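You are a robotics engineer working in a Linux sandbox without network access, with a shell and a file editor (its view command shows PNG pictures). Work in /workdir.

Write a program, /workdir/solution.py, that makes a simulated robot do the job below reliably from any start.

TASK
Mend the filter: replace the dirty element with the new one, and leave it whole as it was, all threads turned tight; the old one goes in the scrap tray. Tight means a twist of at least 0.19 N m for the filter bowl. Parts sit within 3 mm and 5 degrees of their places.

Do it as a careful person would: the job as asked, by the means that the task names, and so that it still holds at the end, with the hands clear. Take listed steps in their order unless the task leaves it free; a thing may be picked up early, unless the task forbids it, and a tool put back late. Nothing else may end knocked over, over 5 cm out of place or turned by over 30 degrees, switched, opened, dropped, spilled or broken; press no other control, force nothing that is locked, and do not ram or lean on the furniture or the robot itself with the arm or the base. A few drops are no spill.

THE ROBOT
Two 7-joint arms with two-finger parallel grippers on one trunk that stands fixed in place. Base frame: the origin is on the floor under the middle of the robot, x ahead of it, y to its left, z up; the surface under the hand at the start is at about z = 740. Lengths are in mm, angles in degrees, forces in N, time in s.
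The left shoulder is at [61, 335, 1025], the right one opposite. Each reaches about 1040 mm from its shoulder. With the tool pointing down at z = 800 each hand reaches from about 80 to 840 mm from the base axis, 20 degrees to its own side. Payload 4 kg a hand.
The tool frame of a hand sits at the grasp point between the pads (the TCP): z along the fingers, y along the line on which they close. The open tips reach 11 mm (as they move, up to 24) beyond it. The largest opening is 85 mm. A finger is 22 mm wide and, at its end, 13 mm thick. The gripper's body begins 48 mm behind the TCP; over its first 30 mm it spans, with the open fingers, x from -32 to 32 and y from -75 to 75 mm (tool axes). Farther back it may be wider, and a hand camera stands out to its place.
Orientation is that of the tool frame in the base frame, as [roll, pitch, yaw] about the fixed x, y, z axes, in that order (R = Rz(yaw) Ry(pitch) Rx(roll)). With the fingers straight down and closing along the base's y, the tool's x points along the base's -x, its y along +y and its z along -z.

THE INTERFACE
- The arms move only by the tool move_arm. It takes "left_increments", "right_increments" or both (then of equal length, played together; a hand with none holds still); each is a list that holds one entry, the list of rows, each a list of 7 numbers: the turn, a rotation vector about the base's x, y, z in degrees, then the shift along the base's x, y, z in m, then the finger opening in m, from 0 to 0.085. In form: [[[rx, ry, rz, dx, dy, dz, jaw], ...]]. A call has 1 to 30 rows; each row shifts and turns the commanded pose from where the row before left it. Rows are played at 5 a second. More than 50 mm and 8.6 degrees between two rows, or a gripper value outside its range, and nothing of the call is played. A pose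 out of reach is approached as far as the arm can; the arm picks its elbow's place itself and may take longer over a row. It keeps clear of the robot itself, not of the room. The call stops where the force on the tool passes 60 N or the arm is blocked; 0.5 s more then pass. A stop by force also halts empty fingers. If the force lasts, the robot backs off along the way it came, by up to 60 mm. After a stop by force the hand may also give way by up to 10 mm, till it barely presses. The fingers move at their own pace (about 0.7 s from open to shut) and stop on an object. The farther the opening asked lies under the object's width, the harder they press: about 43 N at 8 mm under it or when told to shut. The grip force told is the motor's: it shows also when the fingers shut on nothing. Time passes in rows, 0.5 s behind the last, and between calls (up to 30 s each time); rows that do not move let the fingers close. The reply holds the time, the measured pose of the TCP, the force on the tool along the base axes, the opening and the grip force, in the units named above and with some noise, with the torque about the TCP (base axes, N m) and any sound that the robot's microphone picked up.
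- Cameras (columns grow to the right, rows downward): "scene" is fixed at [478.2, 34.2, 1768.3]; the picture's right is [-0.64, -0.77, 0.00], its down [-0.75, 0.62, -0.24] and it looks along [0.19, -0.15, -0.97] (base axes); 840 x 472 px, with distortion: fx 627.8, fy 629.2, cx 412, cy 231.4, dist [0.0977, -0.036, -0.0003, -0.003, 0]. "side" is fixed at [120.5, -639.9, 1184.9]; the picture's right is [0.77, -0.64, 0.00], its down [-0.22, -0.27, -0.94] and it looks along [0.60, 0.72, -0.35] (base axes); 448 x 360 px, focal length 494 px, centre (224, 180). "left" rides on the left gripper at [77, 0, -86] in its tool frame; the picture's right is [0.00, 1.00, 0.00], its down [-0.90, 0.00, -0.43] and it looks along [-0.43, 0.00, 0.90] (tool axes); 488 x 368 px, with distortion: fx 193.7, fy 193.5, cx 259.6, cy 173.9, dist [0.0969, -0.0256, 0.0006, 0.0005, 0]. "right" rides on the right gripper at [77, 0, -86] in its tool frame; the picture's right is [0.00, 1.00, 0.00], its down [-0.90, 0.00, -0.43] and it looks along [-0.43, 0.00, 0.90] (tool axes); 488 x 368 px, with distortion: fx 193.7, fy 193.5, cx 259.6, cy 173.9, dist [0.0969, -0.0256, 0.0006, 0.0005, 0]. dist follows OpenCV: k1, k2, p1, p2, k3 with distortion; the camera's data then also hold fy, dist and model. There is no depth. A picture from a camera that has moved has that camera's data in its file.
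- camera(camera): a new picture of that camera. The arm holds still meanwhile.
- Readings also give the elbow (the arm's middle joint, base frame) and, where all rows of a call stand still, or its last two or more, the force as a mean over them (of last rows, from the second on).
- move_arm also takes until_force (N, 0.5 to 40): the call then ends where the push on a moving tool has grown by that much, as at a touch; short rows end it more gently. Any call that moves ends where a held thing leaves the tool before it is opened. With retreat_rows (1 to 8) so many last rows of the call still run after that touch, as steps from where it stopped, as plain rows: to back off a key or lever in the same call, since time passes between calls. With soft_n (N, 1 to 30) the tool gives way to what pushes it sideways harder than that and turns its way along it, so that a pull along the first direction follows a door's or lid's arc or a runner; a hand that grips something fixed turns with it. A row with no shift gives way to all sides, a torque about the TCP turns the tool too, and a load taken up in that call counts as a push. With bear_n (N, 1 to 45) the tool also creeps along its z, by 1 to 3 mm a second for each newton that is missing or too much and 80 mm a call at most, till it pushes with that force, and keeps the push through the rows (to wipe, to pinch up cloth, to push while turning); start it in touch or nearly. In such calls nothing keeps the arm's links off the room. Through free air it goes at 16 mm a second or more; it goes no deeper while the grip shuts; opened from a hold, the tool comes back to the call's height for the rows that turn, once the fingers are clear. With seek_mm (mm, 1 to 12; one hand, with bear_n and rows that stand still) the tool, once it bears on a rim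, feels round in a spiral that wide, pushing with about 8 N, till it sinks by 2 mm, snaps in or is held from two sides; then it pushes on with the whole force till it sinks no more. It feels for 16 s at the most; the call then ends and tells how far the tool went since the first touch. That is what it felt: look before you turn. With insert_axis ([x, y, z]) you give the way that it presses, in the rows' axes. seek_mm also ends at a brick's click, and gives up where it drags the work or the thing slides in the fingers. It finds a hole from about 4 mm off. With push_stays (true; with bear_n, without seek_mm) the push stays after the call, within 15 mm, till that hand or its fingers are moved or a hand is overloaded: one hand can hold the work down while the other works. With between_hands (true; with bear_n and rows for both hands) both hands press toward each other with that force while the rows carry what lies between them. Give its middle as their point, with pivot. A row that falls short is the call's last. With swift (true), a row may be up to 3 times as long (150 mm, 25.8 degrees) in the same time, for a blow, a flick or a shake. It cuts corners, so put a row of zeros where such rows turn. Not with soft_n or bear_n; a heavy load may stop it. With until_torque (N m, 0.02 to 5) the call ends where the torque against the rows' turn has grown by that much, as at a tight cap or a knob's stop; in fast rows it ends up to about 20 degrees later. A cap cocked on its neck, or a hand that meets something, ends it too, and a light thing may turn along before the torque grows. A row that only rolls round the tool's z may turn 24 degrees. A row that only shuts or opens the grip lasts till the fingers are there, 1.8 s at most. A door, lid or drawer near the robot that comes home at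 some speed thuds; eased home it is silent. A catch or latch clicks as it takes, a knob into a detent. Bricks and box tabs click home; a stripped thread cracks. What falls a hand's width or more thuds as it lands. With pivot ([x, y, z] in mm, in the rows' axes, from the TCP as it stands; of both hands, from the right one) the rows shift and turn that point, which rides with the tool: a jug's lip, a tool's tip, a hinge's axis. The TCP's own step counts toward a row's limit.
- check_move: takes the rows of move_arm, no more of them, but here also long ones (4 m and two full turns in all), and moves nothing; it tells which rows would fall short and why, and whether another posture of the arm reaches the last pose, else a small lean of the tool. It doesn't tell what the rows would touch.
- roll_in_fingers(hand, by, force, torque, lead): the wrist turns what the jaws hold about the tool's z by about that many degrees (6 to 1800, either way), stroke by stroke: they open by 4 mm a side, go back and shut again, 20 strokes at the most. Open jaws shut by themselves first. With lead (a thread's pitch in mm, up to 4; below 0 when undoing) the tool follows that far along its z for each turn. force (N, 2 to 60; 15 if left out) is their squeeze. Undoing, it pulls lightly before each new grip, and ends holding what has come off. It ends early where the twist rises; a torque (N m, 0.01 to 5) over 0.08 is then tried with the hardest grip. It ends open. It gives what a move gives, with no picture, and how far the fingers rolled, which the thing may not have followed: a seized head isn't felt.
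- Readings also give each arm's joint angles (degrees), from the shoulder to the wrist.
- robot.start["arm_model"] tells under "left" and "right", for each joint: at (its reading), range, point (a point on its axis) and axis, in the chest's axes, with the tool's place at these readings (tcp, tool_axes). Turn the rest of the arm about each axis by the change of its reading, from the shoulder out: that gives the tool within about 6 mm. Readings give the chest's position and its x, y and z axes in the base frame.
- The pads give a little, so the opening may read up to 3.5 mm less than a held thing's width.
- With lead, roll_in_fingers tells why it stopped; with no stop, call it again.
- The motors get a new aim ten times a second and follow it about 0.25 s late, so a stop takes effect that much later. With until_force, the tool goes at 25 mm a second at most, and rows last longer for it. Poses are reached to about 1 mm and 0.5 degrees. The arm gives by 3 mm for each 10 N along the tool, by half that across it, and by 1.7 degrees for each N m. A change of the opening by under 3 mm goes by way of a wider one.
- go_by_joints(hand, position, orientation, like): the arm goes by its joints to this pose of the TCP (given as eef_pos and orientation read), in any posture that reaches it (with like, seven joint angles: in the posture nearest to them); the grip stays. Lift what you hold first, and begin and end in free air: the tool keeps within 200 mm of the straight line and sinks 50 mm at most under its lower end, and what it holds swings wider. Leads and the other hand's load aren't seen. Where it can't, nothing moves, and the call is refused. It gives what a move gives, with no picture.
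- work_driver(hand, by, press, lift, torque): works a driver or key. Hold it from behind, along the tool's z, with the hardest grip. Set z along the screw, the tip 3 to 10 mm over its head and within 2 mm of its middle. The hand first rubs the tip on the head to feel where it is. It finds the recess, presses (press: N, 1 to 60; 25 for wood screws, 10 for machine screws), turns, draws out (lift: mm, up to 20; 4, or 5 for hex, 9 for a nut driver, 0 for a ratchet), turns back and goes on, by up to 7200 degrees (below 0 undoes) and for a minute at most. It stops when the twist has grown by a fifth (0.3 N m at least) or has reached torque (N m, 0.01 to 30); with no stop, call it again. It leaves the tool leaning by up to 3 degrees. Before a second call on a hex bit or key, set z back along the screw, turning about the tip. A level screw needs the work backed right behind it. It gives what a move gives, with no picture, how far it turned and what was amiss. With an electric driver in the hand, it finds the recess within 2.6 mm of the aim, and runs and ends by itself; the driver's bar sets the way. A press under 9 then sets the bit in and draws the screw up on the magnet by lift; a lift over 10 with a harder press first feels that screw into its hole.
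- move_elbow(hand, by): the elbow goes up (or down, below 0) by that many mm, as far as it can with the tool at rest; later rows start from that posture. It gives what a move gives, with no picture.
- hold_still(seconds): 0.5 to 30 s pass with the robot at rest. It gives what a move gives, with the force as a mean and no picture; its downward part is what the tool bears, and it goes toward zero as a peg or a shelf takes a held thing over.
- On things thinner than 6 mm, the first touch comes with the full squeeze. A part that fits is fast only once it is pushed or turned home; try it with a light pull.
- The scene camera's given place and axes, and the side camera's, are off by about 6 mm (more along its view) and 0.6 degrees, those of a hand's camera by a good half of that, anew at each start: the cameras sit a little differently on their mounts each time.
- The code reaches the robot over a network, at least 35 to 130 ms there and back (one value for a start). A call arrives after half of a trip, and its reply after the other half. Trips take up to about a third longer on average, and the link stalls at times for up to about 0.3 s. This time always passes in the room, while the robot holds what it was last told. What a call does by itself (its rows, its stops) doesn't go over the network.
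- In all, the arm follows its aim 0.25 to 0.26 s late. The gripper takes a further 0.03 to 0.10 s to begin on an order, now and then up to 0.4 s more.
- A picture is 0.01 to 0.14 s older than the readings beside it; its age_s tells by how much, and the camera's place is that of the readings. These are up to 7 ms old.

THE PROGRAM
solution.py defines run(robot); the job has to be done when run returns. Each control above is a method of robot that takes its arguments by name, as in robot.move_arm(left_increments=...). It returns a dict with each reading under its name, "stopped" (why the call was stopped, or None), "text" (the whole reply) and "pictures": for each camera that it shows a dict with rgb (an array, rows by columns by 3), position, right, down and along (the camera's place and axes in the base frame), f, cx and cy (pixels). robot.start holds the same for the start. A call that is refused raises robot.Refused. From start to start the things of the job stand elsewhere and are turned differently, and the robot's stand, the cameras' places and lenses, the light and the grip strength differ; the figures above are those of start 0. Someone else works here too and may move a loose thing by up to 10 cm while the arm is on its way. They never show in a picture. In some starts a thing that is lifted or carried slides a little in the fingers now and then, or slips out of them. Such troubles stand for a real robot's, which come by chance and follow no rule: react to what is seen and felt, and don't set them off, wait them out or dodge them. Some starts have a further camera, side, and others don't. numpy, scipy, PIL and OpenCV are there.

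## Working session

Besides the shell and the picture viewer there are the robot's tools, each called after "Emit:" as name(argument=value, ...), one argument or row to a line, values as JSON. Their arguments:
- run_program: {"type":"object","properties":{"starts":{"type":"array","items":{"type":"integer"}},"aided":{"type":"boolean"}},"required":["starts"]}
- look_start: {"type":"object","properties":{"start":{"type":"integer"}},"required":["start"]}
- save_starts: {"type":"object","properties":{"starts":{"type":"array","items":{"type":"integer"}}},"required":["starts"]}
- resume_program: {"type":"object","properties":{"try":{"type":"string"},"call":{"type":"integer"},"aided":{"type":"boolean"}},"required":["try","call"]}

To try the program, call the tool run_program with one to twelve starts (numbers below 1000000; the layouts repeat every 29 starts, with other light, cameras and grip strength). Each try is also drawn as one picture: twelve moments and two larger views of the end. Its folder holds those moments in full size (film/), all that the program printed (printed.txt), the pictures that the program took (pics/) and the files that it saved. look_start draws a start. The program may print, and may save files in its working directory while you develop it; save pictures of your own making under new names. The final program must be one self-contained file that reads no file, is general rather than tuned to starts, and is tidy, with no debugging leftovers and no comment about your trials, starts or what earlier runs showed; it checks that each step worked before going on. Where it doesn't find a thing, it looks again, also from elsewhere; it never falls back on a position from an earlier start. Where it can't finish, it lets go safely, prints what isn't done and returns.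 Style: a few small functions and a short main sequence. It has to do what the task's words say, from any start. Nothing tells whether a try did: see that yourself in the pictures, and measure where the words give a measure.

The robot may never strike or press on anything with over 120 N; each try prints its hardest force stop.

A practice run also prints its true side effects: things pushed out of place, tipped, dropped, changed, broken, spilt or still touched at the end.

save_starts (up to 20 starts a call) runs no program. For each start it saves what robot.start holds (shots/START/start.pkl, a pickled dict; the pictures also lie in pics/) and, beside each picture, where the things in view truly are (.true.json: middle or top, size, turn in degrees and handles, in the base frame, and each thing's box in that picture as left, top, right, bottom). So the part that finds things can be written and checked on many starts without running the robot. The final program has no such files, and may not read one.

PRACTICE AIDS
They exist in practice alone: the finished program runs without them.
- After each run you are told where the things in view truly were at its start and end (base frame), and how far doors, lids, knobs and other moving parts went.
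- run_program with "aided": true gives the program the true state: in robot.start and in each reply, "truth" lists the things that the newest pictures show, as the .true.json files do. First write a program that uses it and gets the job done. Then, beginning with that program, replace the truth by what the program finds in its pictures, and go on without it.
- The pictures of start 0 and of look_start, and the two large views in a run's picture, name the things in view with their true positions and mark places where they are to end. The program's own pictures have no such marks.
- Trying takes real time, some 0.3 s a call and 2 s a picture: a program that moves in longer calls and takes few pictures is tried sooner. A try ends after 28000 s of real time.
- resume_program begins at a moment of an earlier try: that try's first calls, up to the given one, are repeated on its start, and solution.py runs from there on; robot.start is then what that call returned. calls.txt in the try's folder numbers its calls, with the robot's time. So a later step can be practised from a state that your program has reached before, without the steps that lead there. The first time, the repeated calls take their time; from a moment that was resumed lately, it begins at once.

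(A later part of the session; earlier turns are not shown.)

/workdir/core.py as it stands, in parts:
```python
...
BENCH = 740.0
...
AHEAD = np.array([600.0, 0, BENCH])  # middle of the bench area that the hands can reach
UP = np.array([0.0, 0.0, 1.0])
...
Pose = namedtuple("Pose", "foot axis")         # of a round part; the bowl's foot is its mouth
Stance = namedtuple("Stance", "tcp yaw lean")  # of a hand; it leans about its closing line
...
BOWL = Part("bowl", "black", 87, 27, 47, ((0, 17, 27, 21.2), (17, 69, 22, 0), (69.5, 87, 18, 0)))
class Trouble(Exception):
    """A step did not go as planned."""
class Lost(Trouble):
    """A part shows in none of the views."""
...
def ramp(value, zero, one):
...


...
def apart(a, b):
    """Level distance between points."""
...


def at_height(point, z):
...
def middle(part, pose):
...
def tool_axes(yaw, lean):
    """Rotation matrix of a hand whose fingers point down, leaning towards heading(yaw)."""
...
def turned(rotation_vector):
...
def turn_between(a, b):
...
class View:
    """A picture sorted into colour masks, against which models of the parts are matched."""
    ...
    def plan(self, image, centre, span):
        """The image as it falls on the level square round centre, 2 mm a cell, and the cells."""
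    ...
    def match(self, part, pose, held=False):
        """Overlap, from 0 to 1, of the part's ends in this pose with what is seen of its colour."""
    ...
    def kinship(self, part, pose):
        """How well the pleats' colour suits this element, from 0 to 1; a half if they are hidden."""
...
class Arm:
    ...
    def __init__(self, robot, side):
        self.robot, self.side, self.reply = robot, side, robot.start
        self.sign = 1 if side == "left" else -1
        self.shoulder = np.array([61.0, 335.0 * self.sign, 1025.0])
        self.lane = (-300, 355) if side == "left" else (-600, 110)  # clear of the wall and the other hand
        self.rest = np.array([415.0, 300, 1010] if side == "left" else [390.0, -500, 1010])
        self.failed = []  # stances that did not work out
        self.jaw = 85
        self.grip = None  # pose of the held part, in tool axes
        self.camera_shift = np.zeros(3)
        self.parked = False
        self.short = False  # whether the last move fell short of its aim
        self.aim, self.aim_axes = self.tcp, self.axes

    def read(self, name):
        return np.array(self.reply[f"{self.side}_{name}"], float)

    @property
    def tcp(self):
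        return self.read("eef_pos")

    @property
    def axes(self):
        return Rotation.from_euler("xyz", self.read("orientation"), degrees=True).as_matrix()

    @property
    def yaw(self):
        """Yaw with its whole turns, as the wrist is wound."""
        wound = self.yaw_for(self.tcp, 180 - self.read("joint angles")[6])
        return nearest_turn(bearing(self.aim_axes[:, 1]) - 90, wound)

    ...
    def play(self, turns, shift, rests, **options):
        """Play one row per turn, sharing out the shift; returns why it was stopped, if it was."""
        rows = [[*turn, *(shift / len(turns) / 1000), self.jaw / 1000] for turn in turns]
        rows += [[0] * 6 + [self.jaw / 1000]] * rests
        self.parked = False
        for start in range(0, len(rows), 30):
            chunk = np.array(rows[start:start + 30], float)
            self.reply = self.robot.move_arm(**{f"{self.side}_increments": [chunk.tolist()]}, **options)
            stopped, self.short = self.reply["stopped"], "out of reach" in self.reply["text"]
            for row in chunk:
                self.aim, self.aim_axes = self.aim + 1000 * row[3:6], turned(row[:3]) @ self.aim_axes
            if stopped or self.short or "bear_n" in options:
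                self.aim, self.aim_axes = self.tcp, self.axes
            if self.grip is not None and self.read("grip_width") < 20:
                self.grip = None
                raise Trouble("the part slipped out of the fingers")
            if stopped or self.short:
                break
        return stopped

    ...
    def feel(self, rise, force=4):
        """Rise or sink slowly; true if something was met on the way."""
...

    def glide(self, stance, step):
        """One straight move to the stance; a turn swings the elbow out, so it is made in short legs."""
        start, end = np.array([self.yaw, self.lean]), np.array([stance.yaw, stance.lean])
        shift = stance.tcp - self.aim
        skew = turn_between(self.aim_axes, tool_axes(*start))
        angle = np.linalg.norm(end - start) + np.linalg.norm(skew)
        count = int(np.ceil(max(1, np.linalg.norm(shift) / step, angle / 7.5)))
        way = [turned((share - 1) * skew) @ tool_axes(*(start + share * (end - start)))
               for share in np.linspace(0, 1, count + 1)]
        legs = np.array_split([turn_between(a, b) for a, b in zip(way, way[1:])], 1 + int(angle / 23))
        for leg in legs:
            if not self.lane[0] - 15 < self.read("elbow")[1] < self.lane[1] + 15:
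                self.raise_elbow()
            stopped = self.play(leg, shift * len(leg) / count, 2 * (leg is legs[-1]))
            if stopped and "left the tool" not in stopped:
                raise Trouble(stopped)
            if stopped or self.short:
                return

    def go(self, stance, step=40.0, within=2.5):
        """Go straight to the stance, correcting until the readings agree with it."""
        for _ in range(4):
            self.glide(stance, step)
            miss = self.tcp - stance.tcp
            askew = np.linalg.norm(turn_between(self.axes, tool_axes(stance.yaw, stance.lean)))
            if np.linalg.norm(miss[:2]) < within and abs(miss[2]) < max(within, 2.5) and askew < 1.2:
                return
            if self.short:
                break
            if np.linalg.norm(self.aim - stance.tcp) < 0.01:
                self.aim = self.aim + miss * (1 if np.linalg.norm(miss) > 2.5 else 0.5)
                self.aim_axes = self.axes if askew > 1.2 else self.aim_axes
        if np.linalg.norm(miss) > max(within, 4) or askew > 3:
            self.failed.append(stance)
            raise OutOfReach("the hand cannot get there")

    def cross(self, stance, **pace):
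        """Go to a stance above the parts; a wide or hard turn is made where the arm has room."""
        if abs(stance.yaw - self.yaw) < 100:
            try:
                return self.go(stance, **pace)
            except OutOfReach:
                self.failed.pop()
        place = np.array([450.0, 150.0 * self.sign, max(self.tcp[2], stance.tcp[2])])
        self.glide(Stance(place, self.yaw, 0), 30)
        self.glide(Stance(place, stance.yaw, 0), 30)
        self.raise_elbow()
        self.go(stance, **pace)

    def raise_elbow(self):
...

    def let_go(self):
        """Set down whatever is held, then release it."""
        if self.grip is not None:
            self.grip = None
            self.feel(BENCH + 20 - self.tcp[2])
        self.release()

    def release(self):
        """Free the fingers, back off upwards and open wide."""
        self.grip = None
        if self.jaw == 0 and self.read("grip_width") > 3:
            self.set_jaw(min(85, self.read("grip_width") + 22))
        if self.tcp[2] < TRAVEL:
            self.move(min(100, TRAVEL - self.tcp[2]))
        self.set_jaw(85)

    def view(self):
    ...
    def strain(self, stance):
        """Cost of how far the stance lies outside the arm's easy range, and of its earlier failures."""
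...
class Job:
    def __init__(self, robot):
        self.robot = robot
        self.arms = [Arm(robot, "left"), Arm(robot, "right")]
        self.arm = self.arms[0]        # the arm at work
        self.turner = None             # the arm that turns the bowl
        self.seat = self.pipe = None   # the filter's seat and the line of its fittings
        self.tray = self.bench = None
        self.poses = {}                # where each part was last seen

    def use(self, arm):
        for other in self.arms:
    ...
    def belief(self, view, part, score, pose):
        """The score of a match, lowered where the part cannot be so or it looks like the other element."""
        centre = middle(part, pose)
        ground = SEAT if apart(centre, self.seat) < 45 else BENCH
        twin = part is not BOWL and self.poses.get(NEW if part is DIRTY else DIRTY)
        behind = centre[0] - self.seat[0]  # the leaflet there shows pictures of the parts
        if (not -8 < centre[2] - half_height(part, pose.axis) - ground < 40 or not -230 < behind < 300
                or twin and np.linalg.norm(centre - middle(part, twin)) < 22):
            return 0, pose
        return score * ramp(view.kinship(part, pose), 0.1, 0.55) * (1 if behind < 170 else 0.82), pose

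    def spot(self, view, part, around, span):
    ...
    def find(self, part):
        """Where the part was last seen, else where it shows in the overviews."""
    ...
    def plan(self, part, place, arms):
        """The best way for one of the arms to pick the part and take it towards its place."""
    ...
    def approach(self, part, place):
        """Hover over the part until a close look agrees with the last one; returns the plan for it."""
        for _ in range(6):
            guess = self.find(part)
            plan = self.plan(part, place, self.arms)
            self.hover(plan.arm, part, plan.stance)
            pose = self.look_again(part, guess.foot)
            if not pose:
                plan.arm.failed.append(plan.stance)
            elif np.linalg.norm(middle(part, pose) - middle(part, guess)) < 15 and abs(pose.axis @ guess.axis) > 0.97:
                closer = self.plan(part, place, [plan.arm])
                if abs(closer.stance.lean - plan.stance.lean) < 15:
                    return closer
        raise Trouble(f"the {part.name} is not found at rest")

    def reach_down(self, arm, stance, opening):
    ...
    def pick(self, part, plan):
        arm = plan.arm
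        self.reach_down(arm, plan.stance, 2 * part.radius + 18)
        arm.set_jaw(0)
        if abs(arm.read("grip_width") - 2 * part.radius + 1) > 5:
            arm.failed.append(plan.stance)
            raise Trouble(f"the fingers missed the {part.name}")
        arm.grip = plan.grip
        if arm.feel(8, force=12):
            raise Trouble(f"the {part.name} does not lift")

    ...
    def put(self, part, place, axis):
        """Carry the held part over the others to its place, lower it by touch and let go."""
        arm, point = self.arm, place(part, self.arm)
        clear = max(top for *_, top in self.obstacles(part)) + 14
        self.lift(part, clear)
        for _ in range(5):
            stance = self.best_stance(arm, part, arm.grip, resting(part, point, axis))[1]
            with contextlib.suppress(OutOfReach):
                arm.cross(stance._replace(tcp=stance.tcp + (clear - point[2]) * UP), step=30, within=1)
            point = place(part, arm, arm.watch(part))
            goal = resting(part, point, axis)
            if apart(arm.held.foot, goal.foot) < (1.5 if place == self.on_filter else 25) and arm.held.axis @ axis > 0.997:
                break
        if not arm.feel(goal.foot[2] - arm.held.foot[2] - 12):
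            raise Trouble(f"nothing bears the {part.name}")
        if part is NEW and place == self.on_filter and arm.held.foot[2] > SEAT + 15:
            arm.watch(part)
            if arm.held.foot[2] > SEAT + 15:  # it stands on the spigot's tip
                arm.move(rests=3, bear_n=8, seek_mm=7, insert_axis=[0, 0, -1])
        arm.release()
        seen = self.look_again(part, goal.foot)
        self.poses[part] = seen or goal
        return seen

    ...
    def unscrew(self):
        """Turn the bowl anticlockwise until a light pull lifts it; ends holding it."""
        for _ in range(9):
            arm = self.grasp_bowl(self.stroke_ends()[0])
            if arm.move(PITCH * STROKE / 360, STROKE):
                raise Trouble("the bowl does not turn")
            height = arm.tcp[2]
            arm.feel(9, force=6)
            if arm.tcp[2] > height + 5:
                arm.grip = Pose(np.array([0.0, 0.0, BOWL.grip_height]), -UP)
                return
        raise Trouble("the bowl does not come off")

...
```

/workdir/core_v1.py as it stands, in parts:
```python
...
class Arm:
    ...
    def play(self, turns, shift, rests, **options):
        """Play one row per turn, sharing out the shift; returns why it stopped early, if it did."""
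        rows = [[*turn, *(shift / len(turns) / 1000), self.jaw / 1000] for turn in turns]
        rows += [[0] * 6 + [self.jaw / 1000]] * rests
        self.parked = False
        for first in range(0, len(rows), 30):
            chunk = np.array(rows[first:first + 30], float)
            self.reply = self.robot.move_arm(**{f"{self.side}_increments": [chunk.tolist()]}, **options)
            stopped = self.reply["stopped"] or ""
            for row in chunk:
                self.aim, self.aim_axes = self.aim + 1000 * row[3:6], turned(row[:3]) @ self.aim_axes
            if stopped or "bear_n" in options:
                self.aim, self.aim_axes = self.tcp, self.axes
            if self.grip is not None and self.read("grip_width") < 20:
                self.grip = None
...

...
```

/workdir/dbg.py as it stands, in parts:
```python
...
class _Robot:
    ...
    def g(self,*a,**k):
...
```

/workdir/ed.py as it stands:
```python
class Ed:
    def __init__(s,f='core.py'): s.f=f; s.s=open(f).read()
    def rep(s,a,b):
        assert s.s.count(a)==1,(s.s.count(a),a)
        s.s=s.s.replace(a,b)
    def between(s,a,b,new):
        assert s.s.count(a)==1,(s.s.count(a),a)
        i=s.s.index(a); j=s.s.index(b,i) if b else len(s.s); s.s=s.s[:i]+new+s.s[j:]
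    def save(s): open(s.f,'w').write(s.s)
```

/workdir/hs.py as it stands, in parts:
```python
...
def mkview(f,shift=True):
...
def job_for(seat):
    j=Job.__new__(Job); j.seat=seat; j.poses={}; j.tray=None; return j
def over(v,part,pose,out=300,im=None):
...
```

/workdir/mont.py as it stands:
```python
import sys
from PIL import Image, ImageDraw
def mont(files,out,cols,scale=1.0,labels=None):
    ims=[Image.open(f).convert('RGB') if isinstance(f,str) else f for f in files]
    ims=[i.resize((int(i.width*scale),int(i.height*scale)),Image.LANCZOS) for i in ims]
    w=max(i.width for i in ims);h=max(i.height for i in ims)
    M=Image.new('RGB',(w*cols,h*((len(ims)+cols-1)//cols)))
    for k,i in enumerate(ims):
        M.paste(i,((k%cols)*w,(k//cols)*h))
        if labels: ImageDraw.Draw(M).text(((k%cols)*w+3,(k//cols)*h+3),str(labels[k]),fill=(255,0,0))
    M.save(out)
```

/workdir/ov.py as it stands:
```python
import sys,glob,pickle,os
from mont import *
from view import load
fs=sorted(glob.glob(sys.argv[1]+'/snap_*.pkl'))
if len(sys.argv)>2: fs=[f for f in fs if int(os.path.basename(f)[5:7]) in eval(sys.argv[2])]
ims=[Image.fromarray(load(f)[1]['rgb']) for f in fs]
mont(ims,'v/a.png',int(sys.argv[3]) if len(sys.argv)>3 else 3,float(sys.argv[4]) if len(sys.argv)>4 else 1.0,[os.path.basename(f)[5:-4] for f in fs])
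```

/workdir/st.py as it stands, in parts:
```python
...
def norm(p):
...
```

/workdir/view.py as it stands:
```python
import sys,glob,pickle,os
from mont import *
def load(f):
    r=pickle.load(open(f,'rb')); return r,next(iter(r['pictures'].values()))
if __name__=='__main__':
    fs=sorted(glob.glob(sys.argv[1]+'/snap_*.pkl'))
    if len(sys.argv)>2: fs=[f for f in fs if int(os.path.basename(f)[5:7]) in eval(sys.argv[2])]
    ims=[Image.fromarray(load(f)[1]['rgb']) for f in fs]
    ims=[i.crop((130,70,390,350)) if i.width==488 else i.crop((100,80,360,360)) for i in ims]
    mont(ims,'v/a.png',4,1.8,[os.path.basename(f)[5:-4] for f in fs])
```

Emit:
run_program(
  starts=[19,24,25,26,16,17,20,21],
  aided=true,
)

```text
start 19: the program ran to its end; ended at 660 s after 352 calls; force stops 0; side effects: none; picture: runs/019_start19/film.png
truly, at the start (base frame, mm): new element middle [442.0, 9.0, 771.0], turned 28.0 degrees; filter bowl middle [535.0, -40.0, 824.0], turned -90.0 degrees; dirty element middle [535.0, -40.0, 811.0], turned -90.0 degrees; scrap tray top [545.0, 200.0, 744.0], turned -90.0 degrees; scrap tray middle [545.0, 200.0, 757.0], turned -90.0 degrees; leaflet middle [837.0, -43.0, 873.0], turned -87.0 degrees
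truly, at the end (base frame, mm): new element middle [535.0, -40.0, 811.0], turned 40.0 degrees; filter bowl middle [535.0, -40.0, 824.0], turned 89.0 degrees; dirty element middle [544.0, 188.0, 775.0], turned -83.0 degrees; scrap tray top [545.0, 200.0, 744.0], turned -90.0 degrees; scrap tray middle [545.0, 200.0, 757.0], turned -90.0 degrees; blue vee block middle [415.0, -660.0, 755.0], turned -84.0 degrees; blue vee block middle [490.0, -660.0, 755.0], turned -94.0 degrees; blue vee block middle [415.0, -760.0, 755.0], turned -99.0 degrees; blue vee block middle [490.0, -760.0, 755.0], turned -78.0 degrees
drop bowl; #83 part slipped out of fing; drop bowl2; #207 part slipped out of fing; #279 bowl does not lift; calls 352 pics 38 t 659.8 el 345 j2 9 cpu 113

start 24: the program ran to its end; ended at 358 s after 194 calls; force stops 0; side effects: none; picture: runs/019_start24/film.png
truly, at the start (base frame, mm): new element middle [525.0, -100.0, 771.0], turned -85.0 degrees; filter bowl middle [485.0, 10.0, 824.0], turned -90.0 degrees; dirty element middle [485.0, 10.0, 811.0], turned -90.0 degrees; scrap tray top [495.0, 250.0, 744.0], turned -90.0 degrees; scrap tray middle [495.0, 250.0, 757.0], turned -90.0 degrees; leaflet middle [797.0, -17.0, 873.0], turned -76.0 degrees
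truly, at the end (base frame, mm): new element middle [485.0, 10.0, 811.0], turned -79.0 degrees; filter bowl middle [485.0, 10.0, 824.0], turned -46.0 degrees; dirty element middle [491.0, 242.0, 775.0], turned -94.0 degrees; scrap tray top [495.0, 250.0, 744.0], turned -90.0 degrees; scrap tray middle [495.0, 250.0, 757.0], turned -90.0 degrees; blue vee block middle [365.0, -610.0, 755.0], turned -84.0 degrees; blue vee block middle [440.0, -610.0, 755.0], turned -94.0 degrees; blue vee block middle [365.0, -710.0, 755.0], turned -99.0 degrees; blue vee block middle [440.0, -710.0, 755.0], turned -78.0 degrees
calls 194 pics 18 t 357.7 el 345 j2 10 cpu 36

start 25: the program ran to its end; ended at 588 s after 303 calls; force stops 0; side effects: none; picture: runs/019_start25/film.png
truly, at the start (base frame, mm): new element middle [482.0, 127.0, 771.0], turned 12.0 degrees; filter bowl middle [585.0, 60.0, 824.0], turned -90.0 degrees; dirty element middle [585.0, 60.0, 811.0], turned -90.0 degrees; scrap tray top [595.0, 300.0, 744.0], turned -90.0 degrees; scrap tray middle [595.0, 300.0, 757.0], turned -90.0 degrees
truly, at the end (base frame, mm): new element middle [585.0, 60.0, 811.0], turned 11.0 degrees; filter bowl middle [585.0, 60.0, 824.0], turned -128.0 degrees; dirty element middle [580.0, 305.0, 775.0], turned -96.0 degrees; blue vee block middle [465.0, -560.0, 755.0], turned -84.0 degrees; blue vee block middle [540.0, -560.0, 755.0], turned -94.0 degrees; blue vee block middle [465.0, -660.0, 755.0], turned -99.0 degrees; scrap tray middle [595.0, 300.0, 757.0], turned -90.0 degrees; blue vee block middle [540.0, -660.0, 755.0], turned -78.0 degrees
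drop bowl; #91 part slipped out of fing; drop bowl2; #212 part slipped out of fing; calls 303 pics 36 t 588.1 el 388 j2 9 cpu 108

start 26: the program ran to its end; ended at 356 s after 196 calls; force stops 0; side effects: none; picture: runs/019_start26/film.png
truly, at the start (base frame, mm): new element middle [478.0, -99.0, 771.0], turned -110.0 degrees; filter bowl middle [585.0, -40.0, 824.0], turned -90.0 degrees; dirty element middle [585.0, -40.0, 811.0], turned -90.0 degrees; scrap tray top [595.0, 200.0, 744.0], turned -90.0 degrees; scrap tray middle [595.0, 200.0, 757.0], turned -90.0 degrees
truly, at the end (base frame, mm): new element middle [585.0, -41.0, 811.0], turned -114.0 degrees; filter bowl middle [585.0, -40.0, 824.0], turned -46.0 degrees; dirty element middle [595.0, 193.0, 775.0], turned -84.0 degrees; scrap tray top [595.0, 200.0, 744.0], turned -90.0 degrees; blue vee block middle [465.0, -660.0, 755.0], turned -84.0 degrees; scrap tray middle [595.0, 200.0, 757.0], turned -90.0 degrees; blue vee block middle [540.0, -660.0, 755.0], turned -94.0 degrees; blue vee block middle [465.0, -760.0, 755.0], turned -99.0 degrees; blue vee block middle [540.0, -760.0, 755.0], turned -78.0 degrees
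calls 196 pics 18 t 355.9 el 352 j2 9 cpu 32

start 16: the program ran to its end; ended at 455 s after 233 calls; force stops 0; side effects: none; picture: runs/019_start16/film.png
truly, at the start (base frame, mm): new element middle [733.0, -169.0, 771.0], turned -83.0 degrees; filter bowl middle [685.0, 10.0, 824.0], turned -90.0 degrees; dirty element middle [685.0, 10.0, 811.0], turned -90.0 degrees; scrap tray top [695.0, 250.0, 744.0], turned -90.0 degrees; scrap tray middle [695.0, 250.0, 757.0], turned -90.0 degrees; blue vee block middle [565.0, -610.0, 755.0], turned -84.0 degrees; blue vee block middle [565.0, -710.0, 755.0], turned -99.0 degrees
truly, at the end (base frame, mm): new element middle [685.0, 10.0, 811.0], turned -84.0 degrees; filter bowl middle [685.0, 10.0, 824.0], turned -35.0 degrees; dirty element middle [708.0, 240.0, 775.0], turned -86.0 degrees; scrap tray top [695.0, 250.0, 744.0], turned -90.0 degrees; blue vee block middle [565.0, -610.0, 755.0], turned -84.0 degrees; blue vee block middle [640.0, -610.0, 755.0], turned -94.0 degrees; blue vee block middle [565.0, -710.0, 755.0], turned -99.0 degrees; scrap tray middle [695.0, 250.0, 757.0], turned -90.0 degrees; blue vee block middle [640.0, -710.0, 755.0], turned -78.0 degrees
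drop bowl; #86 part slipped out of fing; calls 233 pics 24 t 455.1 el 376 j2 9 cpu 53

start 17: the program ran to its end; ended at 2330 s after 1325 calls; force stops 0; side effects: af bowl broken; picture: runs/019_start17/film.png
truly, at the start (base frame, mm): new element middle [419.0, 43.0, 771.0], turned 29.0 degrees; filter bowl middle [535.0, -40.0, 824.0], turned -90.0 degrees; dirty element middle [535.0, -40.0, 811.0], turned -90.0 degrees; scrap tray top [545.0, 200.0, 744.0], turned -90.0 degrees; scrap tray middle [545.0, 200.0, 757.0], turned -90.0 degrees
truly, at the end (base frame, mm): new element middle [535.0, -40.0, 811.0], turned 30.0 degrees; filter bowl middle [5489.0, -3018.0, -60000.0], turned 66.0 degrees; dirty element middle [533.0, 203.0, 775.0], turned -96.0 degrees; scrap tray top [546.0, 200.0, 744.0], turned -90.0 degrees; blue vee block middle [415.0, -660.0, 755.0], turned -84.0 degrees; scrap tray middle [546.0, 200.0, 757.0], turned -90.0 degrees; blue vee block middle [490.0, -660.0, 755.0], turned -94.0 degrees; blue vee block middle [415.0, -760.0, 755.0], turned -99.0 degrees; blue vee block middle [490.0, -760.0, 755.0], turned -78.0 degrees
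drop bowl; #73 part slipped out of fing; drop bowl2; #131 part slipped out of fing; #155 stopped in row 13 (left ; #329 bowl is not found at res; #415 bowl is not found at res; #492 bowl is not found at res; #664 bowl is not found at res; #739 bowl is not found at res; #838 bowl is not found at res; #908 bowl is not found at res; #981 bowl is not found at res; #1070 bowl is not found at res; #1165 bowl is not found at res; #1236 bowl is not found at res; #1309 bowl is not found at res; Not done: put bowl on (the bowl is not found at rest)
calls 1325 pics 168 t 2330.0 el 448 j2 5 cpu 598

start 20: the program ran to its end; ended at 662 s after 357 calls; force stops 0; side effects: none; picture: runs/019_start20/film.png
truly, at the start (base frame, mm): new element middle [516.0, -224.0, 771.0], turned -24.0 degrees; filter bowl middle [635.0, -40.0, 824.0], turned -90.0 degrees; dirty element middle [635.0, -40.0, 811.0], turned -90.0 degrees; scrap tray top [645.0, 200.0, 744.0], turned -90.0 degrees; scrap tray middle [645.0, 200.0, 757.0], turned -90.0 degrees
truly, at the end (base frame, mm): new element middle [635.0, -40.0, 811.0], turned -25.0 degrees; filter bowl middle [635.0, -40.0, 824.0], turned -23.0 degrees; dirty element middle [647.0, 198.0, 775.0], turned -85.0 degrees; scrap tray top [645.0, 200.0, 744.0], turned -90.0 degrees; blue vee block middle [515.0, -660.0, 755.0], turned -84.0 degrees; scrap tray middle [645.0, 200.0, 757.0], turned -90.0 degrees; blue vee block middle [590.0, -660.0, 755.0], turned -94.0 degrees; blue vee block middle [515.0, -760.0, 755.0], turned -99.0 degrees; blue vee block middle [590.0, -760.0, 755.0], turned -78.0 degrees
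drop bowl; #92 part slipped out of fing; drop bowl2; #233 part slipped out of fing; calls 357 pics 36 t 661.8 el 354 j2 10 cpu 102

start 21: the program ran to its end; ended at 9897 s after 5571 calls; force stops 0; side effects: af bowl broken; picture: runs/019_start21/film.png
truly, at the start (base frame, mm): new element middle [532.0, -238.0, 771.0], turned -124.0 degrees; filter bowl middle [535.0, -40.0, 824.0], turned -90.0 degrees; dirty element middle [535.0, -40.0, 811.0], turned -90.0 degrees; scrap tray top [545.0, 200.0, 744.0], turned -90.0 degrees; scrap tray middle [545.0, 200.0, 757.0], turned -90.0 degrees; leaflet middle [758.0, -175.0, 873.0], turned -80.0 degrees
truly, at the end (base frame, mm): new element middle [532.0, -238.0, 771.0], turned -124.0 degrees; filter bowl middle [5415.0, -3025.0, -59988.0], turned -6.0 degrees; dirty element middle [535.0, -40.0, 811.0], turned -90.0 degrees; scrap tray top [545.0, 200.0, 744.0], turned -90.0 degrees; blue vee block middle [415.0, -660.0, 755.0], turned -84.0 degrees; scrap tray middle [545.0, 200.0, 757.0], turned -90.0 degrees; blue vee block middle [490.0, -660.0, 755.0], turned -94.0 degrees; blue vee block middle [415.0, -760.0, 755.0], turned -99.0 degrees; blue vee block middle [490.0, -760.0, 755.0], turned -78.0 degrees
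drop bowl; #72 part slipped out of fing; #504 bowl is not found at res; #952 bowl is not found at res; #1328 bowl is not found at res; #1718 bowl is not found at res; #2123 bowl is not found at res; #2556 bowl is not found at res; #2994 bowl is not found at res; #3483 bowl is not found at res; #3858 bowl is not found at res; #4177 bowl is not found at res; #4637 bowl is not found at res; #5073 bowl is not found at res; #5562 bowl is not found at res; Not done: take bowl off, scrap dirty element, seat new element, put bowl on (the bowl is not found at rest)
calls 5571 pics 811 t 9896.6 el 375 j2 5 cpu 3007
```

```bash
cd /workdir && grep -B3 -A40 "SABOTAGE" runs/019_start21/log.txt | cut -c1-175 | grep -vE "^#[0-9]+ (l|r|elbow) " | head -24;  grep -B2 -A3 "SABOTAGE" runs/019_start21/log.txt | cut -c1-175; echo; grep -A36 "SABOTAGE bowl2" runs/019_start17/log.txt | cut -c1-185; rm runs/019_start21/snap_[1-9][0-9][0-9]_*; df -h . | tail -1
```

```text
#71 pic 4 right
  > watch bowl ->  [536.7 -40.6 859.8 t0 h-19] depth 42.7 TRUE t0 err [-0.1  0.3  3.3] cpu 0.6
!! SABOTAGE bowl 2 11
!! TROUBLE put the part slipped out of the fingers
#75 pic 5 right
  > spot  bowl  170 -> None  s=0.19 TRUE [  5415.  -3025. -59988.] t73 cpu 2.3
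#81 pic 6 scene
  > spot  bowl  420 -> None  s=0.34 TRUE [  5415.  -3025. -59988.] t73 cpu 3.0
#90 pic 7 right
  > spot  bowl  420 -> None  s=0.13 TRUE [  5415.  -3025. -59988.] t73 cpu 2.0
#95 pic 8 right
  > spot  bowl  420 -> None  s=0.56 TRUE [  5415.  -3025. -59988.] t73 cpu 5.5
#100 pic 9 right
  > spot  bowl  420 -> None  s=0.58 TRUE [  5415.  -3025. -59988.] t73 cpu 5.3
#71 pic 4 right
  > watch bowl ->  [536.7 -40.6 859.8 t0 h-19] depth 42.7 TRUE t0 err [-0.1  0.3  3.3] cpu 0.6
!! SABOTAGE bowl 2 11
#72 r t=128.3 n=11 p=[426.2,-156.7,898.5] F=[0.5,-1.1,-0.9] Mz=-0.01 w=0.0 j=[-17,43,-70,106,45,65,87] el=-424 
!! TROUBLE put the part slipped out of the fingers
#73 r t=129.3 n=2 p=[426.1,-157.5,900.6] F=[-0.2,-0.6,0.2] Mz=-0.02 w=0.0 j=[-18,42,-70,106,45,65,87] el=-424 

!! SABOTAGE bowl2 0 11
#131 l t=248.4 n=11 p=[534.1,-39.5,903.9] F=[-0.2,-1.0,-0.5] Mz=0.03 w=0.0 j=[26,49,-27,62,22,73,87] el=198 
!! TROUBLE put the part slipped out of the fingers
#132 l t=250.2 n=2 p=[534.0,-39.5,903.8] F=[0.3,0.3,0.1] Mz=0.0 w=85.3 j=[26,49,-27,62,22,73,87] el=199 
#133 pic 17 left
  > spot  bowl  170 -> None  s=0.26 TRUE [658. -92. 767.] t91 cpu 3.5
#134 l t=255.3 n=4 p=[486.3,95.0,946.4] F=[-0.9,-0.4,0.6] Mz=-0.03 w=85.3 j=[12,31,-26,87,15,65,78] el=289 
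#135 l t=256.7 n=3 p=[449.3,196.6,977.7] F=[0.2,0.5,0.4] Mz=-0.04 w=85.3 j=[1,20,-24,98,9,64,77] el=334 
#136 l t=258.3 n=5 p=[416.4,299.7,1009.9] F=[-0.2,0.1,-0.1] Mz=-0.01 w=85.3 j=[-12,10,-19,103,3,67,82] el=351 
#137 pic 18 scene
  > spot  bowl  420 -> [689.7 -67.2 767.0 t90 h-158]  s=0.83 TRUE [658. -92. 767.] t91 err [-8.7  8.5  0. ] cpu 3.6
  > plan bowl on_filter  -> (10.81 left [-45.4 0.0 13.2 t105 h0] <646 -85 768 y22 l15> in_the_open )  cpu 1.2
#138 l t=265.4 n=3 p=[472.7,205.1,982.0] F=[0.1,-0.6,-0.2] Mz=0.0 w=85.3 j=[2,22,-24,94,13,67,78] el=328 
#139 l t=266.7 n=3 p=[529.1,107.6,954.5] F=[-0.1,0.4,-0.5] Mz=0.0 w=85.3 j=[15,35,-25,79,23,70,80] el=274 
#140 l t=267.9 n=3 p=[589.8,9.5,927.5] F=[0.1,-0.2,-0.5] Mz=-0.02 w=85.3 j=[25,48,-25,60,31,75,90] el=202 
#141 l t=270.3 n=5 p=[646.2,-87.8,899.9] F=[0.2,-0.2,-0.3] Mz=-0.03 w=85.3 j=[35,63,-25,34,36,81,108] el=122 
#142 l t=271.7 n=4 p=[644.8,-86.6,862.0] F=[0.0,-0.9,-0.4] Mz=0.0 w=85.3 j=[34,64,-25,39,37,76,105] el=123 
#143 pic 19 left
  > spot  bowl  170 -> [698.7 -76.1 767.0 t90 h-159]  s=0.88 TRUE [658. -92. 767.] t91 err [0.2 0.1 0. ] cpu 6.6
  > plan bowl on_filter  -> (14.71 left [-42.6 0.0 20.9 t115 h0] <655 -93 768 y21 l25> in_the_open )  cpu 0.6
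  > approach bowl on_filter -> (14.71 left [-42.6 0.0 20.9 t115 h0] <655 -93 768 y21 l25> in_the_open )  cpu 12.4
#144 l t=280.5 n=4 p=[653.1,-94.3,862.7] F=[-0.1,1.0,-0.3] Mz=-0.05 w=85.3 j=[38,62,-19,46,43,69,98] el=106 
#145 l t=282.0 n=3 p=[653.1,-94.2,862.7] F=[0.0,0.0,-0.4] Mz=0.03 w=72.3 j=[38,62,-19,46,43,69,98] el=106 
#146 l t=283.2 n=3 p=[653.9,-93.3,861.4] F=[-0.1,0.2,0.9] Mz=0.0 w=72.3 j=[38,62,-19,46,43,69,98] el=105 
#147 l t=288.6 n=24 p=[654.8,-93.0,767.7] F=[-0.3,-0.6,-0.6] Mz=0.02 w=72.3 j=[39,68,-17,50,45,60,92] el=94 
#148 l t=290.1 n=2 p=[654.7,-93.2,768.1] F=[-0.1,-1.0,-0.1] Mz=-0.01 w=52.0 j=[39,68,-17,50,45,60,92] el=94 
#149 l t=291.1 n=2 p=[655.0,-93.0,775.1] F=[-0.2,0.1,-0.7] Mz=-0.01 w=52.0 j=[39,67,-17,50,45,60,93] el=94 
  > pick bowl (14.71 left [-42.6 0.0 20.9 t115 h0] <655 -93 768 y21 l25> in_the_open ) -> None  cpu 0.0
#150 l t=294.0 n=11 p=[654.3,-93.0,905.7] F=[-0.4,0.5,-1.0] Mz=0.01 w=51.4 j=[39,60,-20,42,42,74,101] el=110 
#151 pic 20 left
  > watch bowl ->  [698.3 -75.9 908.0 t93 h-159] depth 47.2 TRUE t92 err [0.8 0.4 1. ] cpu 2.3
#152 l t=297.7 n=3 p=[606.1,-119.5,905.7] F=[0.2,0.5,-1.0] Mz=-0.04 w=51.4 j=[37,68,-27,20,29,93,109] el=104 
#153 l t=301.2 n=3 p=[555.6,-142.8,904.2] F=[0.2,0.2,0.4] Mz=0.01 w=51.4 j=[36,77,-75,2,57,108,107] el=96 
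#154 l t=302.0 n=3 p=[555.6,-142.9,904.9] F=[-0.1,-0.2,-0.3] Mz=-0.01 w=51.4 j=[36,77,-75,1,57,108,107] el=96 SHORT
#155 l t=305.5 n=13 p=[449.3,140.4,904.1] F=[-0.2,-0.1,-0.8] Mz=-0.01 w=51.4 j=[-18,56,-84,100,57,79,73] el=448 stopped in row 13 (left hand): the arm was blocked (upper arm on somethin
!! TROUBLE put stopped in row 13 (left hand): the arm was blocked (upper arm on something outside); the commanded pose is now the measured one
#156 l t=311.0 n=30 p=[451.4,141.0,817.7] F=[0.6,-0.1,1.7] Mz=0.0 w=51.4 j=[-16,62,-76,106,66,70,68] el=440 stopped in row 24 (left hand): the force on the tool changed by as much as 
/dev/vda        252G  3.4G   78G   5% /
```

```bash
cd /workdir && python3 - <<'E'
import glob,re
for f in sorted(glob.glob('runs/01[4-9]*/log.txt')):
    L=open(f).read().split('\n')
    for i,l in enumerate(L):
        if 'TROUBLE' in l and ('slipped' in l or 'hangs' in l) and not any('SABOT' in x for x in L[max(0,i-3):i]):
            mv=[x for x in L[max(0,i-8):i] if re.match(r'#\d+ [lr] ',x)]
            print(f[5:-8],l[11:60]); 
            for m in mv[-2:]: print('    ',re.sub(r' j=.*el=\S+','',m)[:150])
            sp=[x for x in L[i:i+12] if '> spot' in x]
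            if sp: print('    ',sp[0][:130])
E
```

```text
016_start11 put the bowl hangs by its tip
     #62 l t=116.9 n=3 p=[584.3,10.2,841.2] F=[1.4,0.3,0.6] Mz=-0.02 w=51.1 
     #63 l t=118.8 n=7 p=[585.5,9.1,902.7] F=[0.0,0.5,-1.0] Mz=0.01 w=50.2 
       > spot  bowl  170 -> [583.6 11.2 784.9 t0 h0]  s=0.78 TRUE [585.  10. 830.] t0 err [-1.4  1.2 -1.6] cpu 1.3
016_start3 put the dirty element hangs by its tip
     #71 l t=143.8 n=2 p=[535.0,61.3,828.7] F=[3.1,-1.0,-1.2] Mz=0.01 w=31.0 
     #72 l t=145.6 n=6 p=[534.3,61.0,884.2] F=[0.3,-0.3,-0.4] Mz=0.0 w=29.7 
       > spot  dirty element  170 -> [535.7 61.5 780.6 t0 h0]  s=0.80 TRUE [535.  60. 811.] t0 err [0.7 1.5 0.6] cpu 0.5
017_start2 put the part slipped out of the fingers
     #61 r t=120.7 n=7 p=[583.6,-39.6,903.8] F=[-0.1,-0.6,0.1] Mz=0.0 w=52.5 
     #63 r t=124.1 n=9 p=[502.2,-187.6,897.4] F=[0.3,-1.4,-0.8] Mz=0.03 w=0.0 stopped in row 8 (right hand): the held thing left the tool; the commanded 
       > spot  bowl  170 -> [541.1 -156.8 767.0 t90 h-98]  s=0.84 TRUE [ 535. -199.  767.] t91 err [-0.1 -0.9  0. ] cpu 2.5
018_start2 put the part slipped out of the fingers
     #105 l t=204.3 n=10 p=[708.4,-1.1,882.6] F=[0.1,0.8,-0.5] Mz=-0.01 w=29.6 
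     #107 l t=208.2 n=13 p=[483.6,131.2,881.2] F=[0.3,-0.1,-0.1] Mz=0.02 w=0.0 stopped in row 11 (left hand): the held thing left the tool; the commanded 
       > spot  dirty element  170 -> [586.2 84.7 755.5 t90 h170]  s=0.84 TRUE [554.  91. 756.] t90 err [ 1.6 -1.1 -0.5] cpu 0.9
018_start2 put the part slipped out of the fingers
     #137 l t=269.1 n=8 p=[450.9,151.6,882.4] F=[-0.2,-1.0,0.3] Mz=-0.03 w=29.7 
     #138 l t=271.3 n=17 p=[448.6,151.2,882.5] F=[0.7,-0.7,0.1] Mz=0.04 w=0.0 stopped in row 9 (left hand): the held thing left the tool; the commanded p
       > spot  dirty element  170 -> [410.9 141.7 755.5 t90 h-16]  s=0.77 TRUE [441. 134. 756.] t90 err [-0.3 -0.8 -0.5] cpu 0.6
```

```bash
cd /workdir && grep -A8 "^#156 " runs/019_start17/log.txt | cut -c1-185; grep -E "> spot" runs/019_start17/log.txt | sed -n 9,40p | cut -c1-120 | grep -v None; python3 ov.py runs/019_start17 "[18,19,20,21,22,26]" 3 0.9
```

```text
#156 l t=311.0 n=30 p=[451.4,141.0,817.7] F=[0.6,-0.1,1.7] Mz=0.0 w=51.4 j=[-16,62,-76,106,66,70,68] el=440 stopped in row 24 (left hand): the force on the tool changed by as much as 
#157 l t=312.4 n=2 p=[451.4,141.0,817.8] F=[-0.1,-0.5,0.1] Mz=0.02 w=73.9 j=[-16,62,-76,106,66,70,68] el=440 
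#158 l t=314.1 n=5 p=[450.6,141.2,900.3] F=[-0.2,0.2,-0.6] Mz=0.0 w=73.9 j=[-18,56,-83,101,57,78,73] el=448 
#159 l t=315.3 n=2 p=[450.6,141.2,900.1] F=[-1.2,-0.5,0.6] Mz=-0.02 w=84.6 j=[-18,56,-83,101,57,78,73] el=448 
#160 pic 21 left
  > spot  bowl  170 -> None  s=0.29 TRUE [  5489.  -3018. -60000.] t90 cpu 4.1
#161 elbow t=322.8 p=[450.3, 141.1, 899.8] el=[238.4, 274.0, 1400.5] j=[19, 26, -9, 102, 5, 52, 120] None
#162 l t=324.1 n=3 p=[436.8,202.3,942.6] F=[0.6,0.0,-0.1] Mz=0.02 w=84.6 j=[15,19,-4,104,1,57,108] el=301 
#163 l t=325.3 n=3 p=[423.7,261.9,983.5] F=[0.7,0.2,0.1] Mz=-0.03 w=84.6 j=[11,12,1,105,-1,63,96] el=317 
  > spot  bowl  420 -> [689.7 -67.2 767.0 t90 h-158]  s=0.83 TRUE [658. -92. 767.] t91 err [-8.7  8.5  0. ] cpu 3.6
  > spot  bowl  170 -> [698.7 -76.1 767.0 t90 h-159]  s=0.88 TRUE [658. -92. 767.] t91 err [0.2 0.1 0. ] cpu 6.6
  > spot  bowl  420 -> [303.1 33.9 754.8 t30 h-20]  s=0.70 TRUE [  5489.  -3018. -60000.] t90 err [-5165.2  3044.5 60792
  > spot  bowl  420 -> [302.9 -31.3 752.2 t20 h12]  s=0.70 TRUE [  5489.  -3018. -60000.] t90 err [-5171.3  2989.8 60792
  > spot  bowl  420 -> [467.3 438.6 767.0 t90 h-149]  s=0.61 TRUE [  5489.  -3018. -60000.] t90 err [-5058.9  3434.2 607
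  > spot  bowl  170 -> [286.8 248.4 767.0 t90 h60]  s=0.68 TRUE [  5489.  -3018. -60000.] t90 err [-5180.1  3303.8 60767
  > spot  bowl  170 -> [296.4 326.1 745.5 t24 h32]  s=0.77 TRUE [  5489.  -3018. -60000.] t90 err [-5177.8  3353.5 60785
  > spot  bowl  420 -> [462.5 437.1 767.0 t90 h-148]  s=0.61 TRUE [  5489.  -3018. -60000.] t90 err [-5063.4  3432.1 607
  > spot  bowl  170 -> [284.9 249.9 767.0 t90 h58]  s=0.68 TRUE [  5489.  -3018. -60000.] t90 err [-5180.8  3304.7 60767
  > spot  bowl  420 -> [462.2 439.8 767.0 t90 h-147]  s=0.60 TRUE [  5489.  -3018. -60000.] t90 err [-5063.4  3434.3 607
  > spot  bowl  170 -> [284.3 250.3 767.0 t90 h59]  s=0.68 TRUE [  5489.  -3018. -60000.] t90 err [-5182.1  3305.5 60767
  > spot  bowl  170 -> [296.6 324.8 745.8 t24 h32]  s=0.77 TRUE [  5489.  -3018. -60000.] t90 err [-5177.5  3351.9 60785
```

View /workdir/v/a.png

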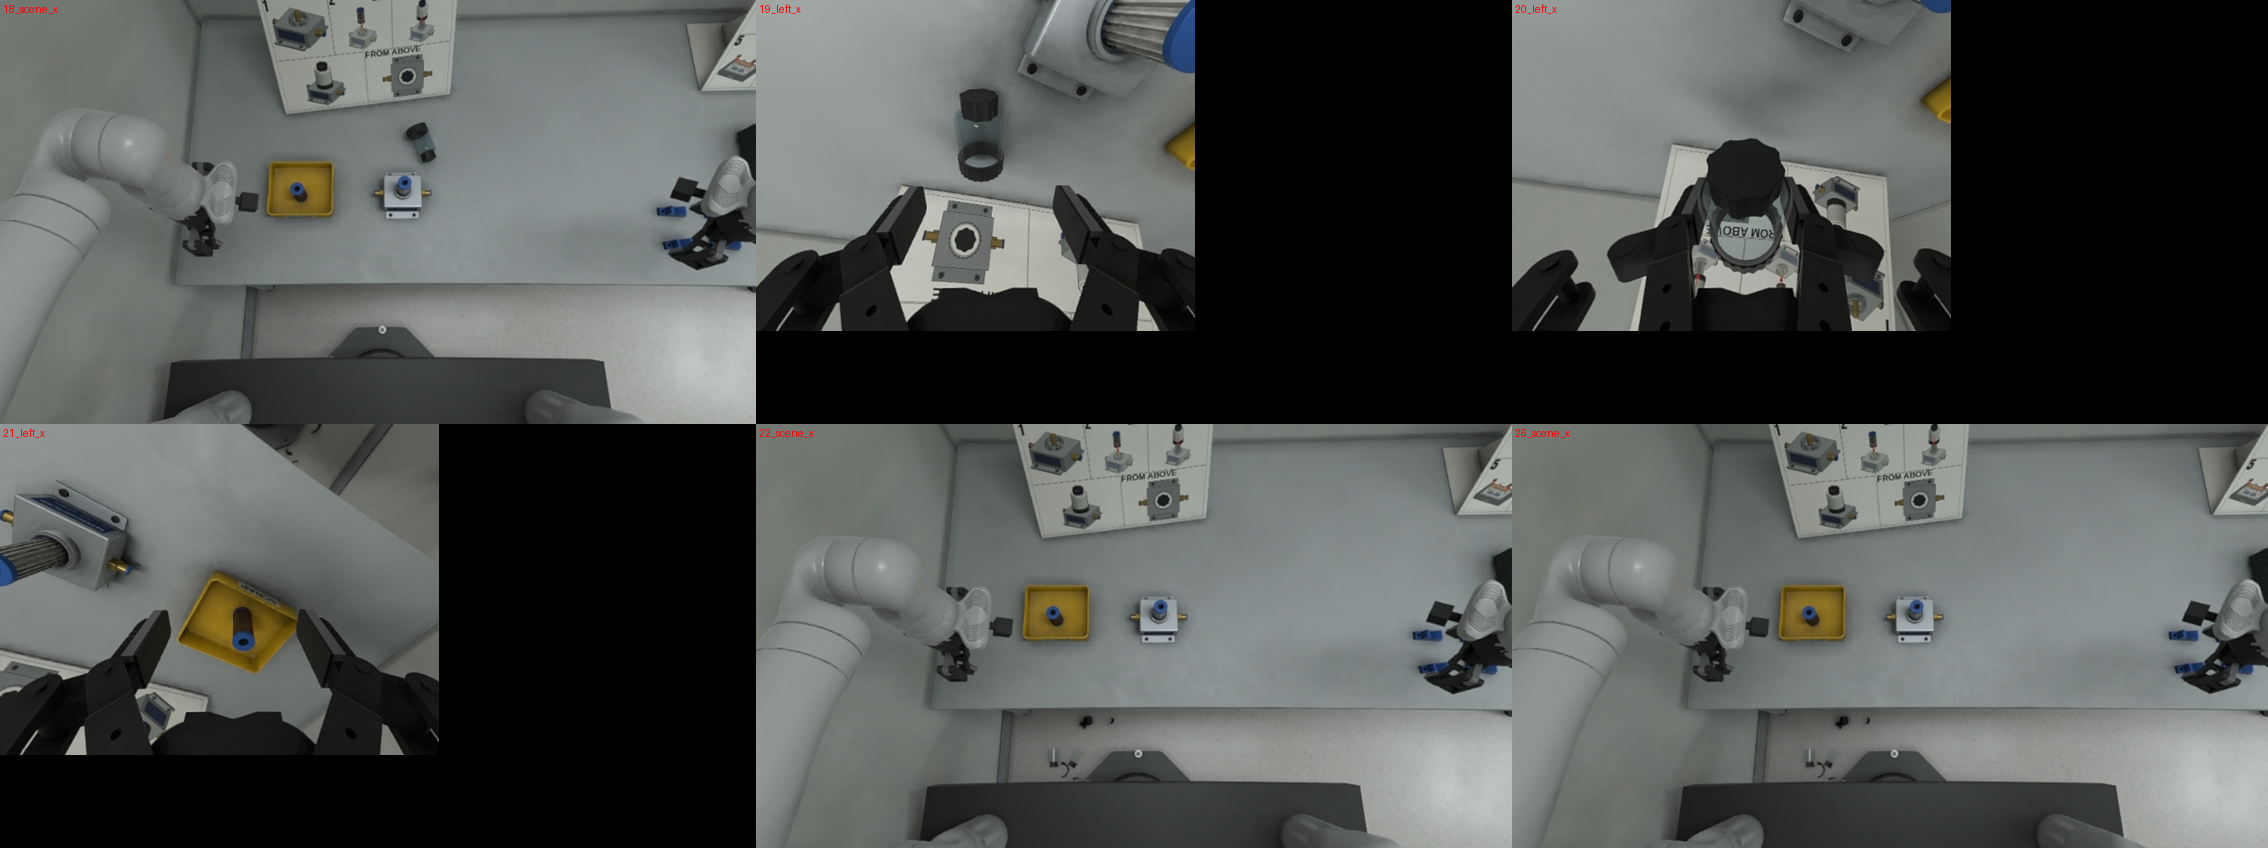

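```bash
cd /workdir && python3 - <<'E'
from ed import Ed
e=Ed()
e.between('''    def glide(self, stance, step):''','''    def go(self, stance''','''    def glide(self, stance, step):
        """One straight move to the stance, in legs short enough to keep the elbow in its lane."""
        start, end = np.array([self.yaw, self.lean]), np.array([stance.yaw, stance.lean])
        shift = stance.tcp - self.aim
        skew = turn_between(self.aim_axes, tool_axes(*start))
        angle = np.linalg.norm(end - start) + np.linalg.norm(skew)
        count = int(np.ceil(max(1, np.linalg.norm(shift) / step, angle / 7.5)))
        way = [turned((share - 1) * skew) @ tool_axes(*(start + share * (end - start)))
               for share in np.linspace(0, 1, count + 1)]
        turns = [turn_between(a, b) for a, b in zip(way, way[1:])]
        while turns:
            room = self.lane[1] - self.read("elbow")[1]
            if room < -15:
                self.raise_elbow()
            rows = min(len(turns), 2 + int(max(room, 0) / 30))
            leg, turns = turns[:rows], turns[rows:]
            stopped = self.play(leg, shift * rows / count, rests=0 if turns else 2)
            if self.short or stopped and "left the tool" in stopped:
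                return
            if stopped:
                raise Trouble(stopped)

''')
e.rep('''            stopped, self.short = self.reply["stopped"], "out of reach" in self.reply["text"]
''','''            stopped = self.reply["stopped"]
            self.short = "out of reach" in self.reply["text"] or "blocked" in str(stopped)
''')
e.rep('''        if abs(stance.yaw - self.yaw) < 100:
            try:''','''        strains = [self.strain(Stance(*(a + share * (b - a) for a, b in zip(self.stance, stance))))
                   for share in np.linspace(0, 1, 7)]
        if abs(stance.yaw - self.yaw) < 100 and max(strains) < max(strains[0], strains[-1]) + 35:
            try:''')
e.rep('''    @property
    def held(self):''','''    @property
    def stance(self):
        return Stance(self.tcp, self.yaw, self.lean)

    @property
    def held(self):''')
e.rep('''        self.grip = None  # pose of the held part, in tool axes
''','''        self.grip = None    # pose of the held part, in tool axes
        self.origin = None  # stance in which it was taken
''')
e.between('''    def let_go(self):''','''    def release(self):''','''    def let_go(self):
        """Set whatever is held down where it was taken from, then release it."""
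        if self.grip is not None:
            with contextlib.suppress(Trouble):
                self.cross(self.origin._replace(tcp=at_height(self.origin.tcp, self.tcp[2])), step=30, within=1)
            self.grip = None
            self.feel(BENCH + 20 - self.tcp[2])
        self.release()

''')
e.rep('''        arm.grip = plan.grip
''','''        arm.grip, arm.origin = plan.grip, arm.stance
''')
e.rep('''                arm.grip = Pose(np.array([0.0, 0.0, BOWL.grip_height]), -UP)
''','''                arm.grip, arm.origin = Pose(np.array([0.0, 0.0, BOWL.grip_height]), -UP), arm.stance
''')
e.rep('''and arm.held.axis @ axis > 0.997:
                break
''','''and arm.held.axis @ axis > 0.997:
                break
        if apart(arm.held.foot, goal.foot) > (5 if place == self.on_filter else 30) or arm.held.axis @ axis < 0.98:
            raise Trouble(f"the {part.name} cannot be held over its place")
''')
e.rep('''or not -230 < behind < 300''','''or not -200 < behind < 300''')
e.rep('''        return score * ramp(view.kinship(part, pose), 0.1, 0.55) * (1 if behind < 170 else 0.82), pose
''','''        doubts = 2 * (behind > 170) + sum(apart(centre, point) < 30 for point in self.mirages)
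        return score * ramp(view.kinship(part, pose), 0.1, 0.55) * 0.91 ** doubts, pose
''')
e.rep('''        self.poses = {}                # where each part was last seen
''','''        self.poses = {}                # where each part was last seen
        self.mirages = []              # sightings that a close look did not bear out
''')
e.rep('''        for _ in range(6):
            guess = self.find(part)''','''        for _ in range(8):
            guess = self.find(part)''')
e.rep('''                plan.arm.failed.append(plan.stance)
            elif np.linalg''','''                plan.arm.failed.append(plan.stance)
                self.mirages.append(middle(part, guess))
            elif np.linalg''')
e.rep('''                if abs(closer.stance.lean - plan.stance.lean) < 15:
                    return closer
        raise Trouble(f"the {part.name} is not found at rest")''','''                if abs(closer.stance.lean - plan.stance.lean) < 15:
                    self.mirages.clear()
                    return closer
        raise Lost(f"the {part.name} is not found at rest")''')
e.save()
E
sed -i 's/j.poses={}; j.tray=None/j.poses={}; j.mirages=[]; j.tray=None/' hs.py
python3 - <<'E'
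import sys; sys.path.insert(0,'/workdir')
from hs import *
import glob
# bench front edge relative to the filter
for k in (0,2,17,21):
    s=pickle.load(open(f'/workdir/shots/{k}/start.pkl','rb'))
    v=View(s['pictures']['scene'],AHEAD)
    f=glob.glob(f'/workdir/runs/*_start{k}/snap_01*scene*')[-1]
    r,v,_,seat=mkview(f)
    light,cells=v.plan(v.masks['black']*0+v.light,at_height(seat+[-150,-150,0],BENCH),100)
    row=light[:,45:55].mean(1); g=abs(np.diff(row)); i=g[:70].argmax(); print(k,seat,cells[i,50,0]-seat[0])
E
```

```text
0 [685. -40. 780.] -204.0
2 [585. -40. 780.] -220.0
17 [535. -40. 780.] -212.0
21 [535. -40. 780.] -222.0
```

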